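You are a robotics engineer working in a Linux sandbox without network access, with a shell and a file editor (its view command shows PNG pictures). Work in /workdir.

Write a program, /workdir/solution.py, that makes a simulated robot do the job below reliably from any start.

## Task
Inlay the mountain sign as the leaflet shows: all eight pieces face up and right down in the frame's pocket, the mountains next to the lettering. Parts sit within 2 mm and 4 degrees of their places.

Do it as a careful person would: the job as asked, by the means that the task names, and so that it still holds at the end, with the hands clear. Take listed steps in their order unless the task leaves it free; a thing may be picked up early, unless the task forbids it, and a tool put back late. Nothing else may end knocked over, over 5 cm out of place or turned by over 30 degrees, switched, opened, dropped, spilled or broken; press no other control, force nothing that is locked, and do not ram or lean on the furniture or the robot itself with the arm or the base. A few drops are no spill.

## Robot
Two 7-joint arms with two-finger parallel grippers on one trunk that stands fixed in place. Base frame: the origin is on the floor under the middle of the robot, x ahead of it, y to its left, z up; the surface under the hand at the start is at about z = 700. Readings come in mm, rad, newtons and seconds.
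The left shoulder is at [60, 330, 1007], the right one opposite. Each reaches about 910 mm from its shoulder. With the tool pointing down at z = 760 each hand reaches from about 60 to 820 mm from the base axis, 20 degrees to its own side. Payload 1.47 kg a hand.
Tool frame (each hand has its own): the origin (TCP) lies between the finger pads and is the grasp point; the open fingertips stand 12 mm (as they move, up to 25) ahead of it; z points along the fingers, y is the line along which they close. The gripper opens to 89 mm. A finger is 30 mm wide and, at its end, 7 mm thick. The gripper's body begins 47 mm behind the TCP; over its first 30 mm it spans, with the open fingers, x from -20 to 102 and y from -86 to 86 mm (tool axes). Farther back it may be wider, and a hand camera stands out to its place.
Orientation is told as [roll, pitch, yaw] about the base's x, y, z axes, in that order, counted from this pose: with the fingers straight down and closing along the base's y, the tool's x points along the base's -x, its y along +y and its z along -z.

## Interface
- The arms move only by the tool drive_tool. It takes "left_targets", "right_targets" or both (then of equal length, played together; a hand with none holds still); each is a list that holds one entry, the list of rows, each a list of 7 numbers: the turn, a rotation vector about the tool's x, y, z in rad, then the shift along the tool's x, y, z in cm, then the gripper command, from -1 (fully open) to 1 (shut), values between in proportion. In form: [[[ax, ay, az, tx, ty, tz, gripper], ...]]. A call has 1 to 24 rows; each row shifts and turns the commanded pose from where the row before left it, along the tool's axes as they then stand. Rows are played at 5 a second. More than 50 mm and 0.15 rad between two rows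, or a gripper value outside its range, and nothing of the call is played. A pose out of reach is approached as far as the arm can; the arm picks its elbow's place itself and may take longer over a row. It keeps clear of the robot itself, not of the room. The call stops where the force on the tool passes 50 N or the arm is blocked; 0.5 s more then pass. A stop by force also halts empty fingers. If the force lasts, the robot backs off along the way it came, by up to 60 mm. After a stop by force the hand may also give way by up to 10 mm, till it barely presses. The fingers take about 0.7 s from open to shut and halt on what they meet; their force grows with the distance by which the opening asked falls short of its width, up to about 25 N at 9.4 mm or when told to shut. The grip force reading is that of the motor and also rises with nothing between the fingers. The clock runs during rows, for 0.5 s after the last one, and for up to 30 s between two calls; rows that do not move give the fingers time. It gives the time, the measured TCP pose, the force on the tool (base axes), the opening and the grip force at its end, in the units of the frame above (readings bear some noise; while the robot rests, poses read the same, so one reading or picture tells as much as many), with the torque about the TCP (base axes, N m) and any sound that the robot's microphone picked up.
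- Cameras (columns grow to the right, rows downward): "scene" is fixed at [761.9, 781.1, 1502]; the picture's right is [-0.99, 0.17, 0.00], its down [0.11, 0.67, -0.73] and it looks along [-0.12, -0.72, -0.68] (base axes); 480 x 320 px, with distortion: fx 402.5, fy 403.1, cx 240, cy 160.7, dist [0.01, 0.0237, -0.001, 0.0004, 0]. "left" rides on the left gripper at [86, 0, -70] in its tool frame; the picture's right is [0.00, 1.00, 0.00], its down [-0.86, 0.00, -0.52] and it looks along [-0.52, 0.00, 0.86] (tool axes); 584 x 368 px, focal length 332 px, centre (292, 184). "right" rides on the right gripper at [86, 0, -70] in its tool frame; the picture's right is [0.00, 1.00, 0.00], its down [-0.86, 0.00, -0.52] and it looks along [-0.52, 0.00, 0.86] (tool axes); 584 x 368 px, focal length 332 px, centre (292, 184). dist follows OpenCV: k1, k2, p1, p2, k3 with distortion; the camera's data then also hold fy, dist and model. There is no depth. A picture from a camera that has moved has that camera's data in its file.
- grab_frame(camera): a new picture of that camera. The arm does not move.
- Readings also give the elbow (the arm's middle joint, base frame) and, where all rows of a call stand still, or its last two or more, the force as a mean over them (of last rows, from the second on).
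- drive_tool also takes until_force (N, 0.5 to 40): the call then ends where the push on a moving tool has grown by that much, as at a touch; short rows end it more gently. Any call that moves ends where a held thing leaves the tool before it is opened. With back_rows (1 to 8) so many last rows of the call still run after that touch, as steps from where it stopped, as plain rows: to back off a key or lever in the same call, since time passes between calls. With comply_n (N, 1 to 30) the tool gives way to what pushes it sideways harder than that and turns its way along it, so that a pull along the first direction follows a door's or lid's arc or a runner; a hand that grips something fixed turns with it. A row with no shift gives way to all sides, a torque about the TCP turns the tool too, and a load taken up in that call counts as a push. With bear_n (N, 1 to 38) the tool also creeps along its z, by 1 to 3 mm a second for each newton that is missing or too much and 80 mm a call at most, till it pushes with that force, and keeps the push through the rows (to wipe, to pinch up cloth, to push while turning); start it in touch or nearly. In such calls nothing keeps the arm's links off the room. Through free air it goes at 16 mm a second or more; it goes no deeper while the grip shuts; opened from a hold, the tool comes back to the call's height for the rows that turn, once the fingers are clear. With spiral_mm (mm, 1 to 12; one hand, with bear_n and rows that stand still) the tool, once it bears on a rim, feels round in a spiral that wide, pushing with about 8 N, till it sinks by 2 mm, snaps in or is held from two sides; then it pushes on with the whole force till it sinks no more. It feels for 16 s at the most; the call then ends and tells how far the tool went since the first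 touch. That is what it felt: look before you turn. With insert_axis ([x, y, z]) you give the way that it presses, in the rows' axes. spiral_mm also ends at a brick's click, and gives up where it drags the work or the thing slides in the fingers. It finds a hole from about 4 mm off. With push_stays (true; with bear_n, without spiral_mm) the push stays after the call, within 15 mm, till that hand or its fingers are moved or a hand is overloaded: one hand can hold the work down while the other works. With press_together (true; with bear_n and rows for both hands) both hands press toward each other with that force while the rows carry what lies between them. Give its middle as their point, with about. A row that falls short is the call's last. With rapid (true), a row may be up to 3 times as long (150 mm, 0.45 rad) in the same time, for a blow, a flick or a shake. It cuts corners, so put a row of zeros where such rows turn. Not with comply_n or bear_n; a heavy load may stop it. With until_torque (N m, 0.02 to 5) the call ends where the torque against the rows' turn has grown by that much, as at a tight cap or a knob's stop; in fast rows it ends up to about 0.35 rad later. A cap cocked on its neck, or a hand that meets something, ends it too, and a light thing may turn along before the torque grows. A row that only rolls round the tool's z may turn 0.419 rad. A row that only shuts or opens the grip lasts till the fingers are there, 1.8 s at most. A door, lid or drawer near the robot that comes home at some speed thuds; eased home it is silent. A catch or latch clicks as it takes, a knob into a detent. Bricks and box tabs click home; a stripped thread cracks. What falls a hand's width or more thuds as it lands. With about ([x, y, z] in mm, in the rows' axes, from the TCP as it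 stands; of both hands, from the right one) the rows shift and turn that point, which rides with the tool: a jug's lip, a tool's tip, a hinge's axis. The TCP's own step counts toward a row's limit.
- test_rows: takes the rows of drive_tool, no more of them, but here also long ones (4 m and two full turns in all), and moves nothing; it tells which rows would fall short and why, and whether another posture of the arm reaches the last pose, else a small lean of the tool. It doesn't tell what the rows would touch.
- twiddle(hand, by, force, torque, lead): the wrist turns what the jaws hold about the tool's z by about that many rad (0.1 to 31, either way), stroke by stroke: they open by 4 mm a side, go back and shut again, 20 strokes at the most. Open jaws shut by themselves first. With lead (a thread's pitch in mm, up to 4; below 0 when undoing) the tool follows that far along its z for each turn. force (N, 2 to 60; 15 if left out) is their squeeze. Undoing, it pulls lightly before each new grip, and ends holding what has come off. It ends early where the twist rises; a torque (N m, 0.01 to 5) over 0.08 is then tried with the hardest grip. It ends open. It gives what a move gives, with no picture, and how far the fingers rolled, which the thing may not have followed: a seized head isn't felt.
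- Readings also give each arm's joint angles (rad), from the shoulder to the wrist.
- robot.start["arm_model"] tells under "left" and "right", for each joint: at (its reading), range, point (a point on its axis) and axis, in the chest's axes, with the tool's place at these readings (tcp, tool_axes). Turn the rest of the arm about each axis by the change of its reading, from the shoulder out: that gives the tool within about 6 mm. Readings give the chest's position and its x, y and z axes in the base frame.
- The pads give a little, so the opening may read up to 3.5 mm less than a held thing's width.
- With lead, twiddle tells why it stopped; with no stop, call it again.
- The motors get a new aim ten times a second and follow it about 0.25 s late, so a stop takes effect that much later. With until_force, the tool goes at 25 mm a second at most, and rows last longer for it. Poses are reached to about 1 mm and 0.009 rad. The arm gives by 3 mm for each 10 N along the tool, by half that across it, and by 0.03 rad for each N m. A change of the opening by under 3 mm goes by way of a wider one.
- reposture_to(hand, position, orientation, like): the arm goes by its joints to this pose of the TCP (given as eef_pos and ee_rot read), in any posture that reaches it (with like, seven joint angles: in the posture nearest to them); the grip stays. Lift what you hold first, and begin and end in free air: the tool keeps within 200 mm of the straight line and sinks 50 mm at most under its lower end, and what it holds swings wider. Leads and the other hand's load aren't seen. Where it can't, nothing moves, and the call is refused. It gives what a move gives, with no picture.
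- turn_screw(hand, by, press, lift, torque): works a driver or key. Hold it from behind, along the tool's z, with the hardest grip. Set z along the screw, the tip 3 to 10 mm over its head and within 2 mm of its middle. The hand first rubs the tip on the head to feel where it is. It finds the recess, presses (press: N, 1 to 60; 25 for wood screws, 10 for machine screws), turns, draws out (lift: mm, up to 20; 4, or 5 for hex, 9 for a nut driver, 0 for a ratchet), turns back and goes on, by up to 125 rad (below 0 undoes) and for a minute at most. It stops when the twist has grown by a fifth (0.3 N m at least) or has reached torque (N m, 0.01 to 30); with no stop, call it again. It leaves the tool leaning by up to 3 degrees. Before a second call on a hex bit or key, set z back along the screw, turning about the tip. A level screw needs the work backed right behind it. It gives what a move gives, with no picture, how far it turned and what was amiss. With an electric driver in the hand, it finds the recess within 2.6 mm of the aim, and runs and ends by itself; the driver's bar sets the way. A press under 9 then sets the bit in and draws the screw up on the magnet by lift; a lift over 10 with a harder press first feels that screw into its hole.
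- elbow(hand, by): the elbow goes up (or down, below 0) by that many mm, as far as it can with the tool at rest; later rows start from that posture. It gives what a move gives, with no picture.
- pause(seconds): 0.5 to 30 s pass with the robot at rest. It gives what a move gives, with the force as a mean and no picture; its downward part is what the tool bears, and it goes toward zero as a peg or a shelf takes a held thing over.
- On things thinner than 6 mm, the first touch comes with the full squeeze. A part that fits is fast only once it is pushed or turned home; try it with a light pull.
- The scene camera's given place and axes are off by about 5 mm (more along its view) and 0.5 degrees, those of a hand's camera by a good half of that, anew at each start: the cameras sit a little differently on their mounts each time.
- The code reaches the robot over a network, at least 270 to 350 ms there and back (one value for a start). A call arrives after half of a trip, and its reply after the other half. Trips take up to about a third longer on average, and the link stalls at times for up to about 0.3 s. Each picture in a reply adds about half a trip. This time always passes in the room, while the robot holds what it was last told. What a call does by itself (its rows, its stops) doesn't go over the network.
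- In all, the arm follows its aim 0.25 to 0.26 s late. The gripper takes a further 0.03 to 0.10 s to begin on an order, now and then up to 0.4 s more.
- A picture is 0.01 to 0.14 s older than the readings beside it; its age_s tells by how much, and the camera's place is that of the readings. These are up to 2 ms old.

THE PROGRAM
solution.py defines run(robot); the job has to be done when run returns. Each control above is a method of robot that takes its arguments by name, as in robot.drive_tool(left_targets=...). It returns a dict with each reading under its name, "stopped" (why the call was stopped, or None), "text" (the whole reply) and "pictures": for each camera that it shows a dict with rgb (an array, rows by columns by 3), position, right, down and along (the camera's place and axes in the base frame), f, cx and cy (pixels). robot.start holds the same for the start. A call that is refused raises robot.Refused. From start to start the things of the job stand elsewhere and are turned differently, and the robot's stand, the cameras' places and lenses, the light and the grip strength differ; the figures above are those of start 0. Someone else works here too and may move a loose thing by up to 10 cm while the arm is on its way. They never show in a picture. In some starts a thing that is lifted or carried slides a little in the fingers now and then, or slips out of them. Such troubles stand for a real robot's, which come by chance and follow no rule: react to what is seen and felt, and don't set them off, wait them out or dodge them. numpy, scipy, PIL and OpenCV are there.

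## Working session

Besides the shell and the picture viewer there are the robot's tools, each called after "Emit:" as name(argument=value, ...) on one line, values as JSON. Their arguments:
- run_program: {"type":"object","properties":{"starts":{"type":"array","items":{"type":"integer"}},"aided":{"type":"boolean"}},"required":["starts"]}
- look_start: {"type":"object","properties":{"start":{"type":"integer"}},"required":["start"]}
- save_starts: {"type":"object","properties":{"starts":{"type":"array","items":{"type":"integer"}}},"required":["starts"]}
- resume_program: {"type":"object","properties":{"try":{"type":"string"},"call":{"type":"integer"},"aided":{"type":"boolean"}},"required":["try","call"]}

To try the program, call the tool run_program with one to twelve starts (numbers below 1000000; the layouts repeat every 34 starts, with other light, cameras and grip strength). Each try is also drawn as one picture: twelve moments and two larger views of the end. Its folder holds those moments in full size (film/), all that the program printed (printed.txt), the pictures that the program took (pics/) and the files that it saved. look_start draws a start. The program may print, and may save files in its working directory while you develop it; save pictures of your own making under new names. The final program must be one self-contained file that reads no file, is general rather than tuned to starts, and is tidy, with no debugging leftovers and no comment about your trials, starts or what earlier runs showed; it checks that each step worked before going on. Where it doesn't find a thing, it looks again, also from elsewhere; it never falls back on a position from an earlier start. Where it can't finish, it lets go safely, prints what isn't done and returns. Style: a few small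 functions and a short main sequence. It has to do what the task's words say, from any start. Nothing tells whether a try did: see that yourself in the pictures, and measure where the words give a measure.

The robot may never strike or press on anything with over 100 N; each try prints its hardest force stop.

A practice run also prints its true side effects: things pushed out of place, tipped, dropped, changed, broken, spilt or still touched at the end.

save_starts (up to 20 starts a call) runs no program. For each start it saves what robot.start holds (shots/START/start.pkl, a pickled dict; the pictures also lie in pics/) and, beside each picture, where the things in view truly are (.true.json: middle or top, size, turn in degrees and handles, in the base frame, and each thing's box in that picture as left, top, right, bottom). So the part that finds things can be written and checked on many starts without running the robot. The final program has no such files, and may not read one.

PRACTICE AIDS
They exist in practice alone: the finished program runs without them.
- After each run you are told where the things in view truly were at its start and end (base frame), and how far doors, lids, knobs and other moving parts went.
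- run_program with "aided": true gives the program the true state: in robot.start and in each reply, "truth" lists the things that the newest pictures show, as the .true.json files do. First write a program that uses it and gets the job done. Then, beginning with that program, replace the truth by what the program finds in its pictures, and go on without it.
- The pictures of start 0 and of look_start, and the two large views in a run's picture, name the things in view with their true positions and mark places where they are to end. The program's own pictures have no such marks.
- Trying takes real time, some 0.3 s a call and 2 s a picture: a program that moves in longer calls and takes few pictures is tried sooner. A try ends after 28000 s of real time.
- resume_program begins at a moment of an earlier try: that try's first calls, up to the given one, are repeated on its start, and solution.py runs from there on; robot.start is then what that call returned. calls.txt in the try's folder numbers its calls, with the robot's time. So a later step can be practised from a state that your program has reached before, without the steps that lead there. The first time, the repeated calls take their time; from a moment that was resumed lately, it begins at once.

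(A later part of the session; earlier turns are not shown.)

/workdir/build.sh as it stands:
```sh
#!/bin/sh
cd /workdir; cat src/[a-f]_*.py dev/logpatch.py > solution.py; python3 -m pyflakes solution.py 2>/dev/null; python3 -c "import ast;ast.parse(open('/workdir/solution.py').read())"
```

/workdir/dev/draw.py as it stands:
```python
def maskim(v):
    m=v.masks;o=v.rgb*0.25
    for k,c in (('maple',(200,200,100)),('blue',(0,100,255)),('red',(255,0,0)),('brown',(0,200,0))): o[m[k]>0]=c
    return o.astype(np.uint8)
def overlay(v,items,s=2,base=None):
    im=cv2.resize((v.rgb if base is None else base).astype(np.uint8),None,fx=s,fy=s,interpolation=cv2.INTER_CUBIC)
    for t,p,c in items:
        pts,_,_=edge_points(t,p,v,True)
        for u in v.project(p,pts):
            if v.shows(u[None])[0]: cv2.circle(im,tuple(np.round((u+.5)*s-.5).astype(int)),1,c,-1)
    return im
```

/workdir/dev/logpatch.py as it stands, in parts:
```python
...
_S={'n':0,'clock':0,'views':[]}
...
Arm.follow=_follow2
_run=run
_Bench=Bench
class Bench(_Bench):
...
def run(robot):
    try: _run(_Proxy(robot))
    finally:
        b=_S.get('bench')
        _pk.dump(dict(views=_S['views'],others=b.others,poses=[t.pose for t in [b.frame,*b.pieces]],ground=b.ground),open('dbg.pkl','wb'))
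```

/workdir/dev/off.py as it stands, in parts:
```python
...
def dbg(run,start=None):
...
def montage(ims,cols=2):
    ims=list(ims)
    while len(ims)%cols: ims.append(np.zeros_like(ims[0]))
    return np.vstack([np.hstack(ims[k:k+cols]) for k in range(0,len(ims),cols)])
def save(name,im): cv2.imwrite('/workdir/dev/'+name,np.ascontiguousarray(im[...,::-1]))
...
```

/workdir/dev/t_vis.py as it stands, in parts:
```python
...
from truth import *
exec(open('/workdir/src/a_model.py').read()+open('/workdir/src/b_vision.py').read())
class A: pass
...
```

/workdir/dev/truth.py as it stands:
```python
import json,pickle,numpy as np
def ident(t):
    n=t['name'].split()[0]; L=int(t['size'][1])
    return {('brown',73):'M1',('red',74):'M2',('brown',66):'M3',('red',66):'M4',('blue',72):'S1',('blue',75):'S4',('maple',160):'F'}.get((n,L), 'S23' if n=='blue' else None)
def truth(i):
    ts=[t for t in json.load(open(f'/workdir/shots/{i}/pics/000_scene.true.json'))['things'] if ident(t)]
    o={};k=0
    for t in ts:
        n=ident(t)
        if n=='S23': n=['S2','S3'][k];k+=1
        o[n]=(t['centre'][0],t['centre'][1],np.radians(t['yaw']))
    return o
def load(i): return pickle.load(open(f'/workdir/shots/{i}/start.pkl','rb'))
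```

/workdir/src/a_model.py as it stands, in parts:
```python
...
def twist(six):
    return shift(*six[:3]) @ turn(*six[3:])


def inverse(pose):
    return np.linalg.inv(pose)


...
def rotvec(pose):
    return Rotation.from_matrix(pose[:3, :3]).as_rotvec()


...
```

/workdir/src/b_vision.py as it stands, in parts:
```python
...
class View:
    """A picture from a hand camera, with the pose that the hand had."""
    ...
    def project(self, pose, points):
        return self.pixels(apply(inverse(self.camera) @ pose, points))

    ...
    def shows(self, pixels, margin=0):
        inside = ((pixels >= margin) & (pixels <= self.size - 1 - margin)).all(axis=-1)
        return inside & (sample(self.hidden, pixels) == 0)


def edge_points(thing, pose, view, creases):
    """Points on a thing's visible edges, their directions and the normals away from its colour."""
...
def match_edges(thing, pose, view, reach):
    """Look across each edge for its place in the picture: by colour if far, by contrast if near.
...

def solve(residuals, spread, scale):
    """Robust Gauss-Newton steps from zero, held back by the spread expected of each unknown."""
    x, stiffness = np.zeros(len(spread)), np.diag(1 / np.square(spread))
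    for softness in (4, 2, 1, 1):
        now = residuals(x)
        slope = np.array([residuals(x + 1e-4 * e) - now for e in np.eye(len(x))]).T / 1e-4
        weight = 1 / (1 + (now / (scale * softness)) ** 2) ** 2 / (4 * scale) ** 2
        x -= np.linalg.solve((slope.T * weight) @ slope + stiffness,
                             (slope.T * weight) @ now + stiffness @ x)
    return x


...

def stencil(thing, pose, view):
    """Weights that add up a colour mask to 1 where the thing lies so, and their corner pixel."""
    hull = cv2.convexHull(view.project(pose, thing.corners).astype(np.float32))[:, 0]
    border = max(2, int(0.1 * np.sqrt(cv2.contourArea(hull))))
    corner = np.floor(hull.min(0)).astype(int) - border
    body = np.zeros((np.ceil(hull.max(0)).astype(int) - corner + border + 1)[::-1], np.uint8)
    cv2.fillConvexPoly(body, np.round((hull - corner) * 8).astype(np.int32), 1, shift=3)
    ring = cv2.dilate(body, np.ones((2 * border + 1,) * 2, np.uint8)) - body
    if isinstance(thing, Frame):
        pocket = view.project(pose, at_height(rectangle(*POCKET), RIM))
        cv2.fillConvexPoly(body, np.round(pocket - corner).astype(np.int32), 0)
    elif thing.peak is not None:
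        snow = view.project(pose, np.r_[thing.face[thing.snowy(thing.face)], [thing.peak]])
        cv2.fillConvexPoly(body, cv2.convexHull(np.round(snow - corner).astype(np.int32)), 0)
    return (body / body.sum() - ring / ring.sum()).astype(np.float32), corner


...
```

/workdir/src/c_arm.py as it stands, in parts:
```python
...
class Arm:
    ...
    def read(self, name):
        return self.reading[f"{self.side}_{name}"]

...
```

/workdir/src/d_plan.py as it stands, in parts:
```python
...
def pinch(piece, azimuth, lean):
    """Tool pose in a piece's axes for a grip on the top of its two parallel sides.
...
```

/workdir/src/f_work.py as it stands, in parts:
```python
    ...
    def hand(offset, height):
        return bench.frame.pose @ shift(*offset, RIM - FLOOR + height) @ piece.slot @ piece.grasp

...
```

```bash
cd /workdir; head -125 runs/008_start0/printed.txt | grep -v '  at ' | cut -c1-190
```

```text
[0 0s] frame [0.87 0.80 0.37 0.00 0.00 0.00]
[29 38s] frame [0.95 0.95 0.00 0.00 0.00 0.00]
[38 54s] calibrated right 0.92 <-0.9 -0.0 -0.9 yaw -0.0 tilt -0.0,0.1> <588.3 -118.6 699.7 yaw -120.7 tilt 0.0,-0.0>
[38 54s] found blue sky piece 2 0.93 <651.6 175.6 699.7 yaw -111.4 tilt -0.0,-0.0>
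[38 54s] found blue sky piece 4 0.93 <491.9 11.6 699.7 yaw -143.2 tilt -0.0,-0.0>
[38 54s] found brown mountain piece 3 0.91 <420.7 -25.4 699.7 yaw -149.2 tilt -0.0,0.0>
[38 54s] found blue sky piece 3 0.89 <657.5 34.9 699.7 yaw -126.2 tilt -0.0,0.0>
[38 54s] found blue sky piece 1 0.87 <378.2 -93.7 699.7 yaw -104.6 tilt 0.0,0.0>
[38 54s] found red mountain piece 4 0.84 <778.4 -65.0 699.7 yaw -137.0 tilt 0.0,0.0>
[38 54s] found red mountain piece 2 0.83 <580.9 120.2 699.7 yaw -135.3 tilt 0.0,-0.0>
[38 54s] found brown mountain piece 1 0.80 <492.2 -258.9 699.7 yaw 119.4 tilt 0.0,0.0>
[38 54s] plan brown mountain piece 1 right 1.05 57.70 <-2.6 0.7 38.7 az 90.0 z -0.00,-0.50> <426.2 -162.9 699.7 yaw -149.3 tilt 0.0,0.0>
[41 72s]   track brown mountain piece 1 0.97 <0.9 -0.2 0.0 yaw 0.2 tilt 0.0,-0.0>
[44 80s] gripped 39.90 39.70 <0.3 -0.3 0.2 yaw -0.1 tilt 0.2,-0.1> [0.40 -0.10 -0.60]
[46 82s]   track brown mountain piece 1 0.81 <0.9 -1.6 0.6 yaw -0.0 tilt 0.8,0.4>
[48 87s]   track brown mountain piece 1 0.91 <-0.3 -0.8 -2.4 yaw 0.1 tilt -0.6,-1.8>
[51 94s] laid <-1.0 0.5 0.9 yaw -0.3 tilt 0.2,-0.0>
[53 98s] plan brown mountain piece 1 right 0.00 57.70 <-2.6 -9.9 44.1 az 90.0 z 0.00,0.00> None
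[56 101s]   track brown mountain piece 1 1.00 <-0.1 1.8 -0.0 yaw -0.4 tilt 0.0,-0.0>
[60 110s] gripped 39.70 39.70 <-0.2 -0.5 0.5 yaw 0.2 tilt 0.3,-0.2> [0.70 -0.60 2.90]
[62 112s]   track brown mountain piece 1 0.86 <0.2 -0.8 0.7 yaw 0.6 tilt -1.1,2.6>
[64 116s]   track brown mountain piece 1 0.89 <0.9 1.4 -2.8 yaw -1.8 tilt 2.3,-0.7>
[64 116s]   track frame 0.95 <0.1 0.2 0.3 yaw 0.0 tilt 0.0,0.0>
[67 121s]   track brown mountain piece 1 0.73 <0.0 -0.4 0.3 yaw 0.3 tilt -0.1,-0.3>
[67 121s]   track frame 0.92 <-0.0 -0.2 0.1 yaw -0.1 tilt 0.0,0.0>
[69 123s] aimed <0.0 -0.4 2.1 yaw 0.2 tilt 0.2,-0.1> [0.20 -0.40 -1.10]
[70 126s] entered <-1.1 0.5 -3.7 yaw 0.1 tilt -0.4,0.2> [0.30 -0.20 -0.50] None
[75 136s] pressed -0.85 [-0.60 0.20 0.70] stopped in row 13 (right hand): the force on the tool changed by as mu
[76 139s] plan red mountain piece 2 right 0.00 57.70 <1.5 0.0 44.1 az 90.0 z 0.00,0.00> None
[79 142s]   track red mountain piece 2 0.98 <0.1 1.0 0.0 yaw -0.4 tilt -0.0,-0.0>
[83 150s] gripped 39.80 39.70 <0.1 0.4 -0.5 yaw -0.2 tilt -0.2,0.1> [-0.60 0.00 -0.50]
[85 153s]   track red mountain piece 2 0.84 <0.4 -0.1 1.3 yaw 0.1 tilt 0.6,1.6>
[87 158s]   track red mountain piece 2 0.70 <-0.1 -0.1 -0.5 yaw 0.2 tilt -0.0,-1.2>
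[87 158s]   track frame 0.98 <0.0 -0.4 -0.3 yaw 0.1 tilt -0.0,0.0>
[90 163s]   track red mountain piece 2 0.60 <0.2 -0.3 1.3 yaw -0.6 tilt 0.2,1.4>
[90 163s]   track red mountain piece 2 0.71 <0.4 -0.1 1.9 yaw -1.0 tilt 0.3,2.0>
[90 163s]   track frame 0.96 <-0.2 0.1 -0.1 yaw 0.0 tilt -0.0,0.0>
[91 165s] aimed <-0.3 -0.2 2.4 yaw -0.4 tilt -0.1,0.1> [0.90 -0.50 -0.40]
[92 168s] entered <-0.3 -0.3 -1.3 yaw 0.2 tilt -0.1,0.1> [-1.60 -0.40 2.00] stopped in row 8 (right hand): the force on the tool changed by as muc
[94 170s]   track red mountain piece 2 0.78 <-0.2 0.2 -1.2 yaw 0.6 tilt -0.1,-0.6>
[94 170s]   track frame 1.00 <0.1 -0.0 -0.0 yaw -0.0 tilt -0.0,0.0>
[97 174s]   track red mountain piece 2 0.82 <0.4 -0.3 1.8 yaw -1.0 tilt 0.8,0.9>
[97 174s]   track frame 0.92 <0.2 -0.1 0.4 yaw -0.0 tilt -0.0,0.0>
[106 184s] aimed <-0.6 -1.0 2.3 yaw 0.1 tilt 0.1,-0.5> [0.00 -0.20 -0.10]
[107 187s] entered <-0.6 0.1 -1.2 yaw -0.3 tilt -0.4,0.2> [0.00 0.30 0.80] stopped in row 8 (right hand): the force on the tool changed by as muc
[109 189s]   track red mountain piece 2 0.80 <-0.8 0.2 -1.7 yaw 1.3 tilt -1.3,-0.9>
[109 189s]   track frame 0.98 <-0.3 0.1 -0.0 yaw 0.0 tilt -0.0,0.0>
[112 193s]   track red mountain piece 2 0.73 <0.6 0.3 0.4 yaw -0.8 tilt 0.7,0.7>
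[112 193s]   track frame 0.85 <-0.0 0.1 0.1 yaw 0.0 tilt -0.0,0.0>
[114 196s] aimed <-0.3 -0.0 1.9 yaw -0.3 tilt -0.2,0.3> [0.00 -0.30 0.00]
[115 198s] entered <-0.1 -0.1 -2.0 yaw 0.2 tilt -0.1,-0.2> [0.80 -0.50 2.70] None
[120 208s] pressed -0.82 [-2.40 -0.40 5.50] None
[121 211s] plan brown mountain piece 3 right 0.00 57.70 <-1.2 0.0 44.1 az 90.0 z 0.00,0.00> None
[124 214s]   track brown mountain piece 3 0.83 <0.1 0.6 0.0 yaw 0.0 tilt 0.0,0.0>
[127 221s] gripped 39.90 39.70 <0.4 -0.4 0.4 yaw -0.2 tilt -0.0,0.0> [0.20 0.10 0.40]
[129 224s]   track brown mountain piece 3 0.83 <1.7 0.4 -0.1 yaw -0.2 tilt 1.7,0.3>
[131 227s]   track brown mountain piece 3 0.83 <-0.3 0.1 -0.4 yaw 0.5 tilt -0.8,-0.1>
[131 227s]   track frame 0.88 <-0.1 -0.0 -0.4 yaw -0.0 tilt -0.0,0.0>
[133 232s] entered <0.5 -0.0 13.9 yaw 0.0 tilt 0.2,-0.2> [-0.30 0.30 -0.10] stopped in row 5 (right hand): the force on the tool changed by as muc
[135 233s]   track brown mountain piece 3 0.87 <0.0 -0.0 0.0 yaw -0.1 tilt 0.1,0.1>
[135 233s]   track frame 0.91 <0.1 0.2 0.1 yaw 0.0 tilt -0.0,0.0>
[138 237s]   track brown mountain piece 3 0.76 <-0.2 -0.6 0.5 yaw -0.0 tilt 0.1,-0.4>
[138 237s]   track frame 0.85 <-0.0 -0.1 -0.0 yaw -0.0 tilt -0.0,0.0>
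[140 240s] aimed <-0.1 -0.3 2.0 yaw -0.1 tilt -0.3,-0.3> [-0.80 0.10 0.20]
  STOP stopped in row 1 (right hand): the held thing left the tool; the commanded pose is now the measured one
[141 242s] entered <-0.2 -0.2 2.0 yaw -0.1 tilt -0.3,-0.3> [-0.10 0.30 -0.10] stopped in row 1 (right hand): the held thing left the tool; the comma
[142 244s] TROUBLE the brown mountain piece 3 is not in the fingers
Looking again: the brown mountain piece 3 is not in the fingers.
[171 280s] frame [0.93 0.90 0.84 0.00 0.00 0.00]
[180 297s] calibrated right 0.93 <-1.1 -0.1 -1.9 yaw -0.1 tilt -0.1,0.0> <588.0 -118.3 700.7 yaw -120.5 tilt 0.0,-0.0>
[180 297s] found blue sky piece 2 0.93 <651.3 175.8 700.7 yaw -111.4 tilt -0.0,-0.0>
[180 297s] found blue sky piece 3 0.88 <657.5 35.1 700.7 yaw -126.5 tilt -0.0,0.0>
[180 297s] found blue sky piece 4 0.86 <492.0 11.7 700.7 yaw -143.2 tilt -0.0,-0.0>
[180 297s] found red mountain piece 4 0.84 <778.3 -64.8 700.7 yaw -137.5 tilt 0.0,0.0>
[180 297s] found brown mountain piece 3 0.75 <563.7 -129.8 700.7 yaw 59.2 tilt 0.0,0.0>
Looking again: no way to get hold of the brown mountain piece 3.
[208 350s] frame [0.94 0.91 0.84 0.00 0.00 0.00]
[217 366s] calibrated right 0.93 <-1.0 0.3 -2.8 yaw -0.0 tilt -0.0,-0.0> <588.0 -118.5 701.5 yaw -120.5 tilt 0.0,-0.0>
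[217 366s] found blue sky piece 2 0.91 <651.3 175.8 701.5 yaw -111.7 tilt -0.0,-0.0>
[217 366s] found blue sky piece 4 0.90 <491.9 11.6 701.5 yaw -143.2 tilt -0.0,-0.0>
[217 366s] found blue sky piece 3 0.86 <657.4 34.9 701.5 yaw -126.6 tilt -0.0,0.0>
[217 366s] found red mountain piece 4 0.85 <778.3 -65.2 701.5 yaw -138.1 tilt 0.0,0.0>
[217 366s] found brown mountain piece 3 0.74 <564.1 -130.0 701.5 yaw 59.6 tilt -0.0,-0.0>
Looking again: no way to get hold of the brown mountain piece 3.
Not done: the brown mountain piece 3 is not inlaid.
Not done: the red mountain piece 4 is not inlaid.
Not done: the blue sky piece 1 is not inlaid.
Not done: the blue sky piece 2 is not inlaid.
Not done: the blue sky piece 3 is not inlaid.
Not done: the blue sky piece 4 is not inlaid.
```

View /workdir/runs/008_start0/film.png

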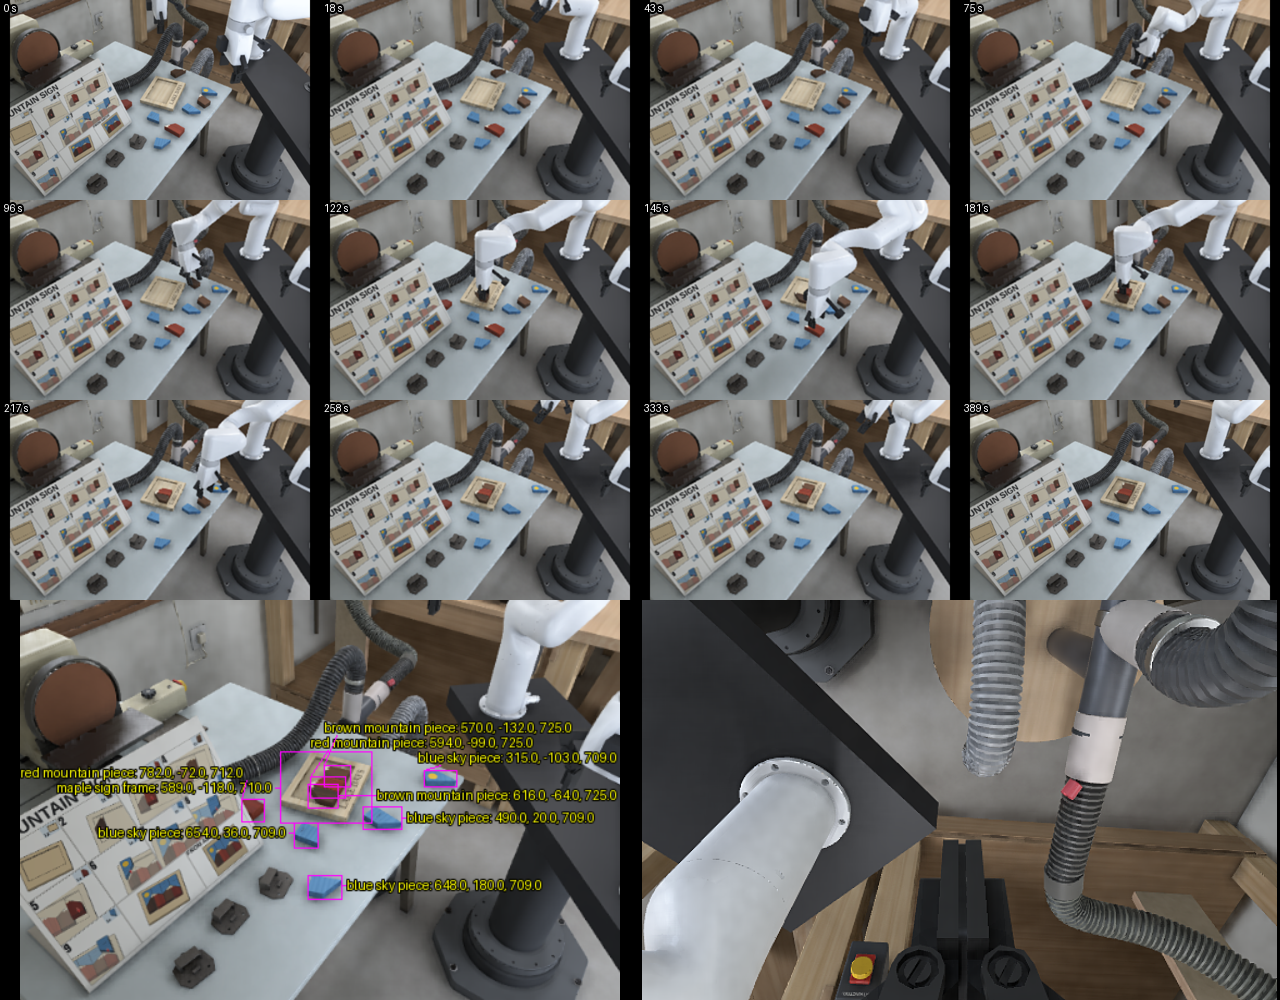

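```bash
cd /workdir; python3 - <<'E'
s=open('dev/logpatch.py').read()
s=s.replace("_run=run\n","""_track=track
def track(thing,pose,view,*a,**k):
    r=None
    try:
        r=_track(thing,pose,view,*a,**k); return r
    finally: _S.setdefault('tracks',[]).append((len(_S['views'])-1,thing.name,pose,r))
_run=run
""").replace("others=b.others,","others=b.others,tracks=_S.get('tracks'),")
open('dev/logpatch.py','w').write(s)
E
cat > dev/t3.py <<'E'
exec(open('/workdir/dev/off.py').read())
b,V,d=dbg('008')
print([v.n for v in V])
sel=[v for v in V if v.n in (46,48,62,64,67,85,87,90,129,131,135,138)]
save('a.png',montage([v.rgb.astype(np.uint8) for v in sel],3))
E
python3 dev/t3.py
```

```text
[4, 6, 8, 11, 13, 15, 18, 20, 22, 25, 27, 29, 32, 35, 38, 41, 46, 48, 56, 62, 64, 67, 79, 85, 87, 90, 94, 97, 109, 112, 124, 129, 131, 135, 138, 146, 148, 150, 153, 155, 157, 160, 162, 164, 167, 169, 171, 174, 177, 180, 183, 185, 187, 190, 192, 194, 197, 199, 201, 204, 206, 208, 211, 214, 217]
```

View /workdir/dev/a.png

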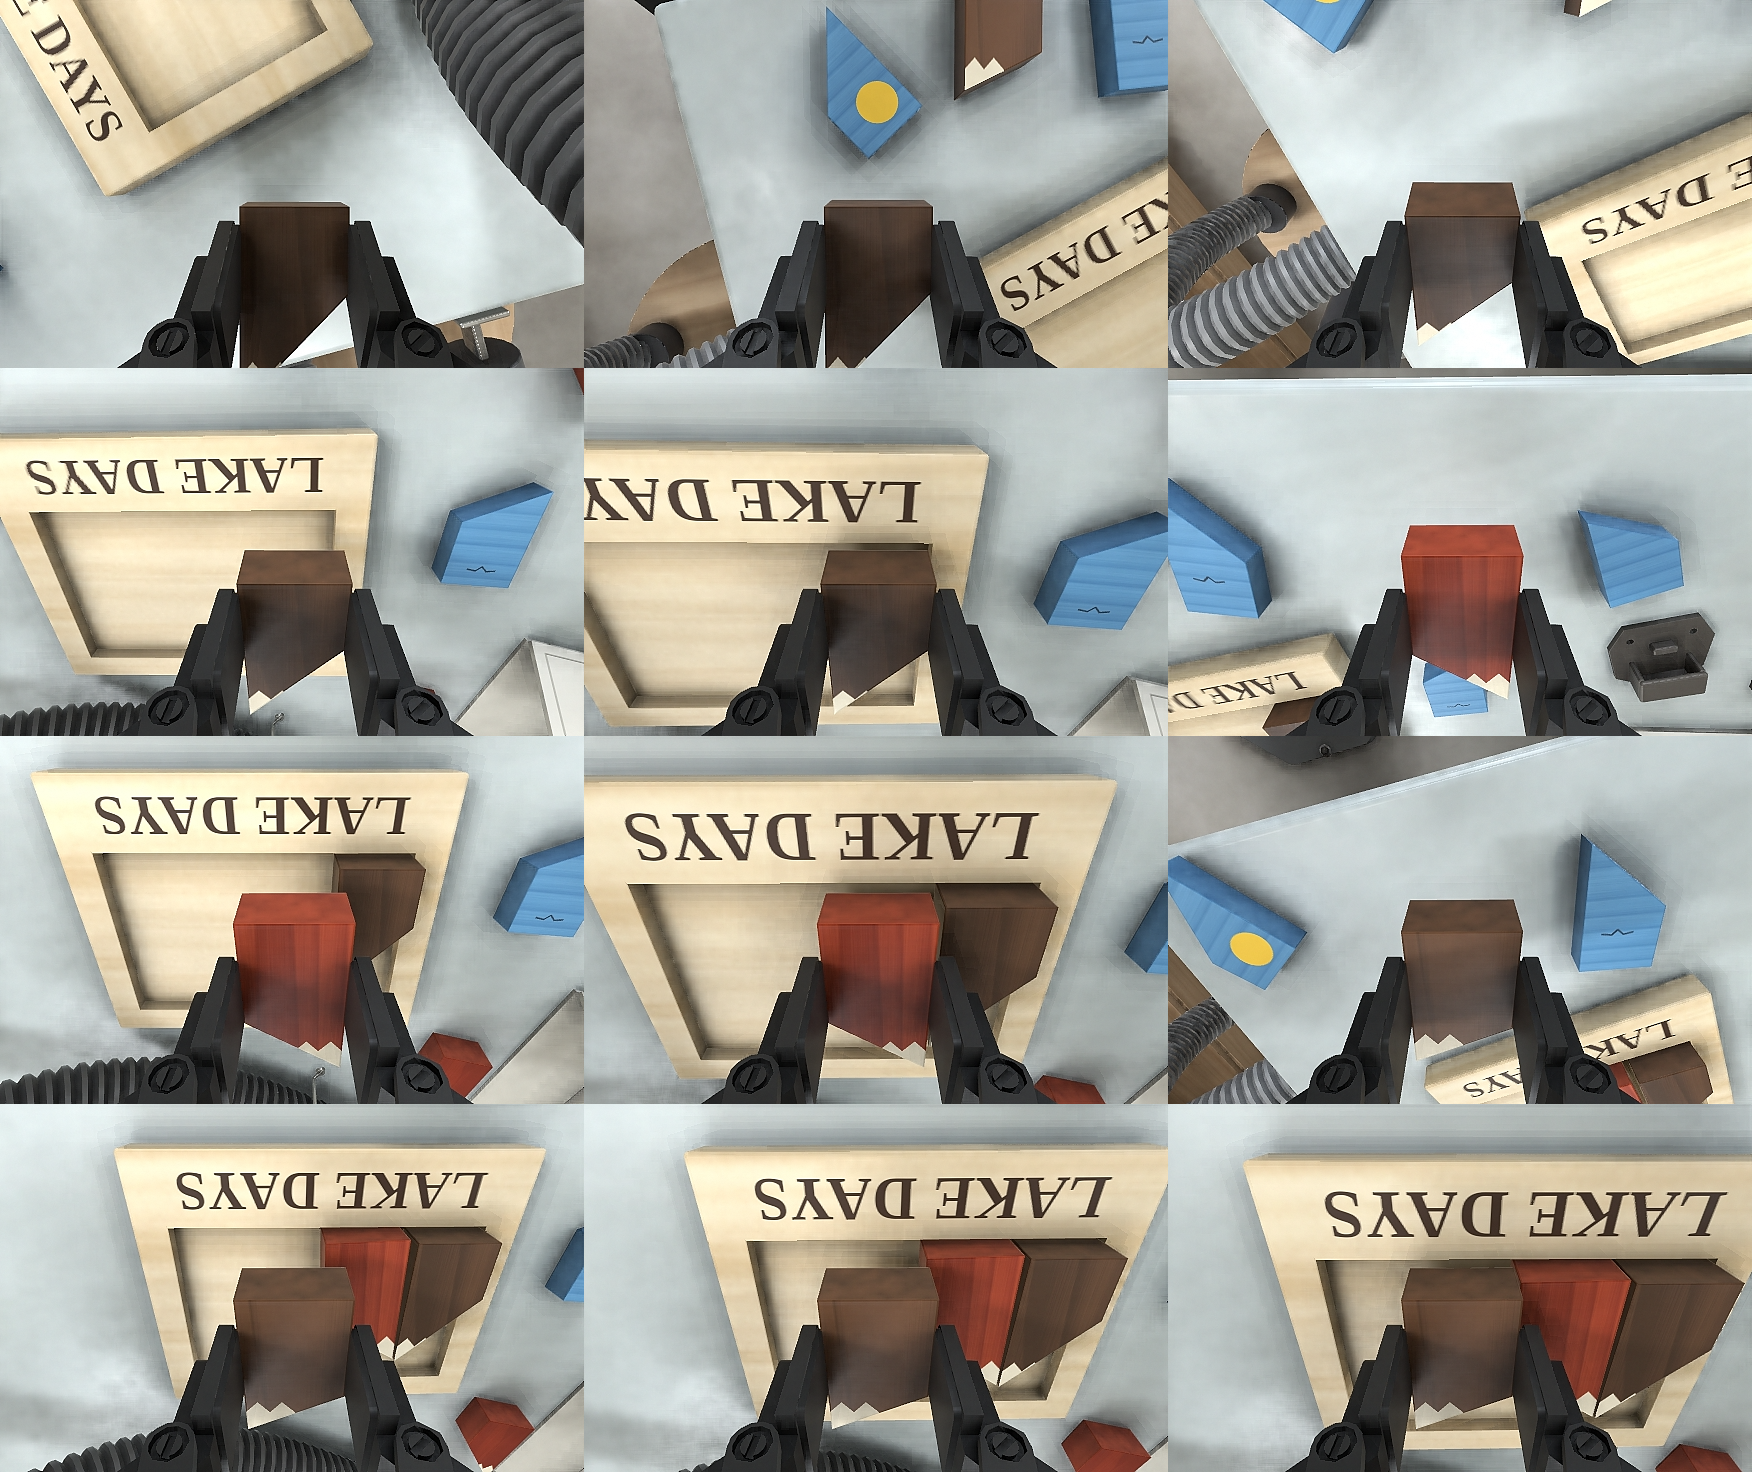

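```bash
cd /workdir; python3 - <<'E'
s=open('src/b_vision.py').read()
old=s[s.index("def solve("):s.index("def stencil(")]
new='''def solve(residuals, x, spread, scale):
    """Robust Gauss-Newton steps from x, held back by the spread expected of each unknown."""
    stiffness = np.diag(1 / np.square(spread))
    for softness in (4, 2, 1, 1):
        now = residuals(x)
        slope = np.array([residuals(x + 1e-4 * e) - now for e in np.eye(len(x))]).T / 1e-4
        weight = 1 / (1 + (now / (scale * softness)) ** 2) ** 2 / (2 * scale) ** 2
        x = x - np.linalg.solve((slope.T * weight) @ slope + stiffness,
                                (slope.T * weight) @ now + stiffness @ x)
    return x


FLAT = np.array([30, 30, 1e-3, 1e-5, 1e-5, 0.5])       # spreads: may only slide and turn
LEVEL = np.array([30, 30, 2, 1e-5, 1e-5, 0.5])         # may also lie higher or lower
FREE = np.array([30, 30, 20, 0.4, 0.4, 0.5])
MOUNT = np.array([3, 3, 3, 0.007, 0.007, 0.007])


def fit(thing, start, views, spread=FLAT, reaches=(12, 6, 3, 2), mount=False):
    """Fit a thing's edges to the views, with the camera's mount too if asked.

    Returns the pose and the share of the edge points that lie on an edge in the pictures.
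    """
    arm, spread = views[0].arm, np.r_[spread, MOUNT] if mount else spread
    x = np.zeros(len(spread))

    def place(x):
        if mount:
            arm.mount = arm.given_mount @ twist(x[6:])
        return start @ twist(x[:6])

    def residuals(x):
        pose = place(x)
        return np.concatenate([((view.project(pose, points) - pixels) * normal).sum(1)
                               for view, (points, pixels, normal, _) in zip(views, matches)])

    for reach in reaches:
        matches = [match_edges(thing, place(x), view, reach) for view in views]
        x = solve(residuals, x, spread, reach / 4)
    return place(x), (np.abs(residuals(x)) < 0.8).sum() / max(12, sum(m[3] for m in matches))


'''
s=s.replace(old,new)
open('src/b_vision.py','w').write(s)
E
cat >> dev/draw.py <<'E'
def matchim(v,t,p,reach=3,s=3,base=None):
    im=cv2.resize(((v.rgb/255)**.7*255 if base is None else base).astype(np.uint8),None,fx=s,fy=s,interpolation=cv2.INTER_CUBIC)
    P,_,_=edge_points(t,p,v,reach<4)
    for u in v.project(p,P): cv2.circle(im,tuple(np.round((u+.5)*s-.5).astype(int)),2,(0,120,255) if v.shows(u[None],5)[0] else (90,90,90),-1)
    pts,pix,n,N=match_edges(t,p,v,reach)
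    r=((pix-v.project(p,pts))*n).sum(1)
    for u,e in zip(pix,r): cv2.circle(im,tuple(np.round((u+.5)*s-.5).astype(int)),2,(0,255,0) if abs(e)<.8 else (255,0,255),-1)
    return im
E
cat > dev/t3.py <<'E'
exec(open('/workdir/dev/off.py').read())
b,V,d=dbg('008')
arm=b.arms[1];arm.mount=d['views'][20]['mount']
by={v.n:View(arm,dict(w['pic'],rgb=v.rgb)) for v,w in zip(V,d['views']) if arm.reading.update(right_finger_gap=w['gap']) or 1}
ims=[];ms=[]
for k,n0,ns in ((0,56,(62,64,67)),(1,79,(85,87,90,94,97,109,112)),(2,124,(129,131,135,138))):
    t=b.pieces[k];g=pinch(t,np.pi/2,0)
    for n in ns:
        v=by[n];p0=v.hand@inverse(g)
        p,s=fit(t,p0,[v],np.array([1,2,2,.02,.003,.003]),(6,3,2))
        e=inverse(p0)@p;print(n,e[:3,3],np.degrees(rotvec(e)),round(s,2))
        if n in (62,67,90,138): ims.append(matchim(v,t,p)[420:,600:1170]);ms.append(cv2.resize(maskim(v),None,fx=3,fy=3)[420:,600:1170])
save('a.png',montage(ims+ms,4))
E
python3 dev/t3.py
```

```text
62 [ 0.14 -0.56 -0.22] [ 1.69  0.01 -0.02] 0.75
64 [ 0.5  -0.11 -1.29] [1.22 0.   0.01] 0.89
67 [ 0.44 -0.5  -1.05] [0.96 0.   0.01] 0.73
85 [0.47 0.21 0.57] [ 1.59 -0.    0.02] 0.82
87 [0.45 0.17 0.62] [ 1.61 -0.01  0.03] 0.82
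90 [0.48 0.11 0.42] [1.31 0.   0.01] 0.61
94 [0.44 0.11 0.56] [ 1.46 -0.01  0.02] 0.76
97 [0.35 0.23 1.01] [ 1.92  0.01 -0.01] 0.7
109 [0.41 0.1  0.67] [ 1.54 -0.01  0.02] 0.78
112 [ 0.7   0.99 -0.46] [1.79 0.01 0.01] 0.73
129 [0.54 0.75 0.17] [-0.08 -0.01  0.02] 0.68
131 [ 0.74  1.04 -0.22] [ 0.22 -0.02  0.05] 0.79
135 [0.56 0.18 0.41] [-0.24 -0.01  0.01] 0.54
138 [0.54 0.21 0.38] [-0.35 -0.02  0.03] 0.65
```

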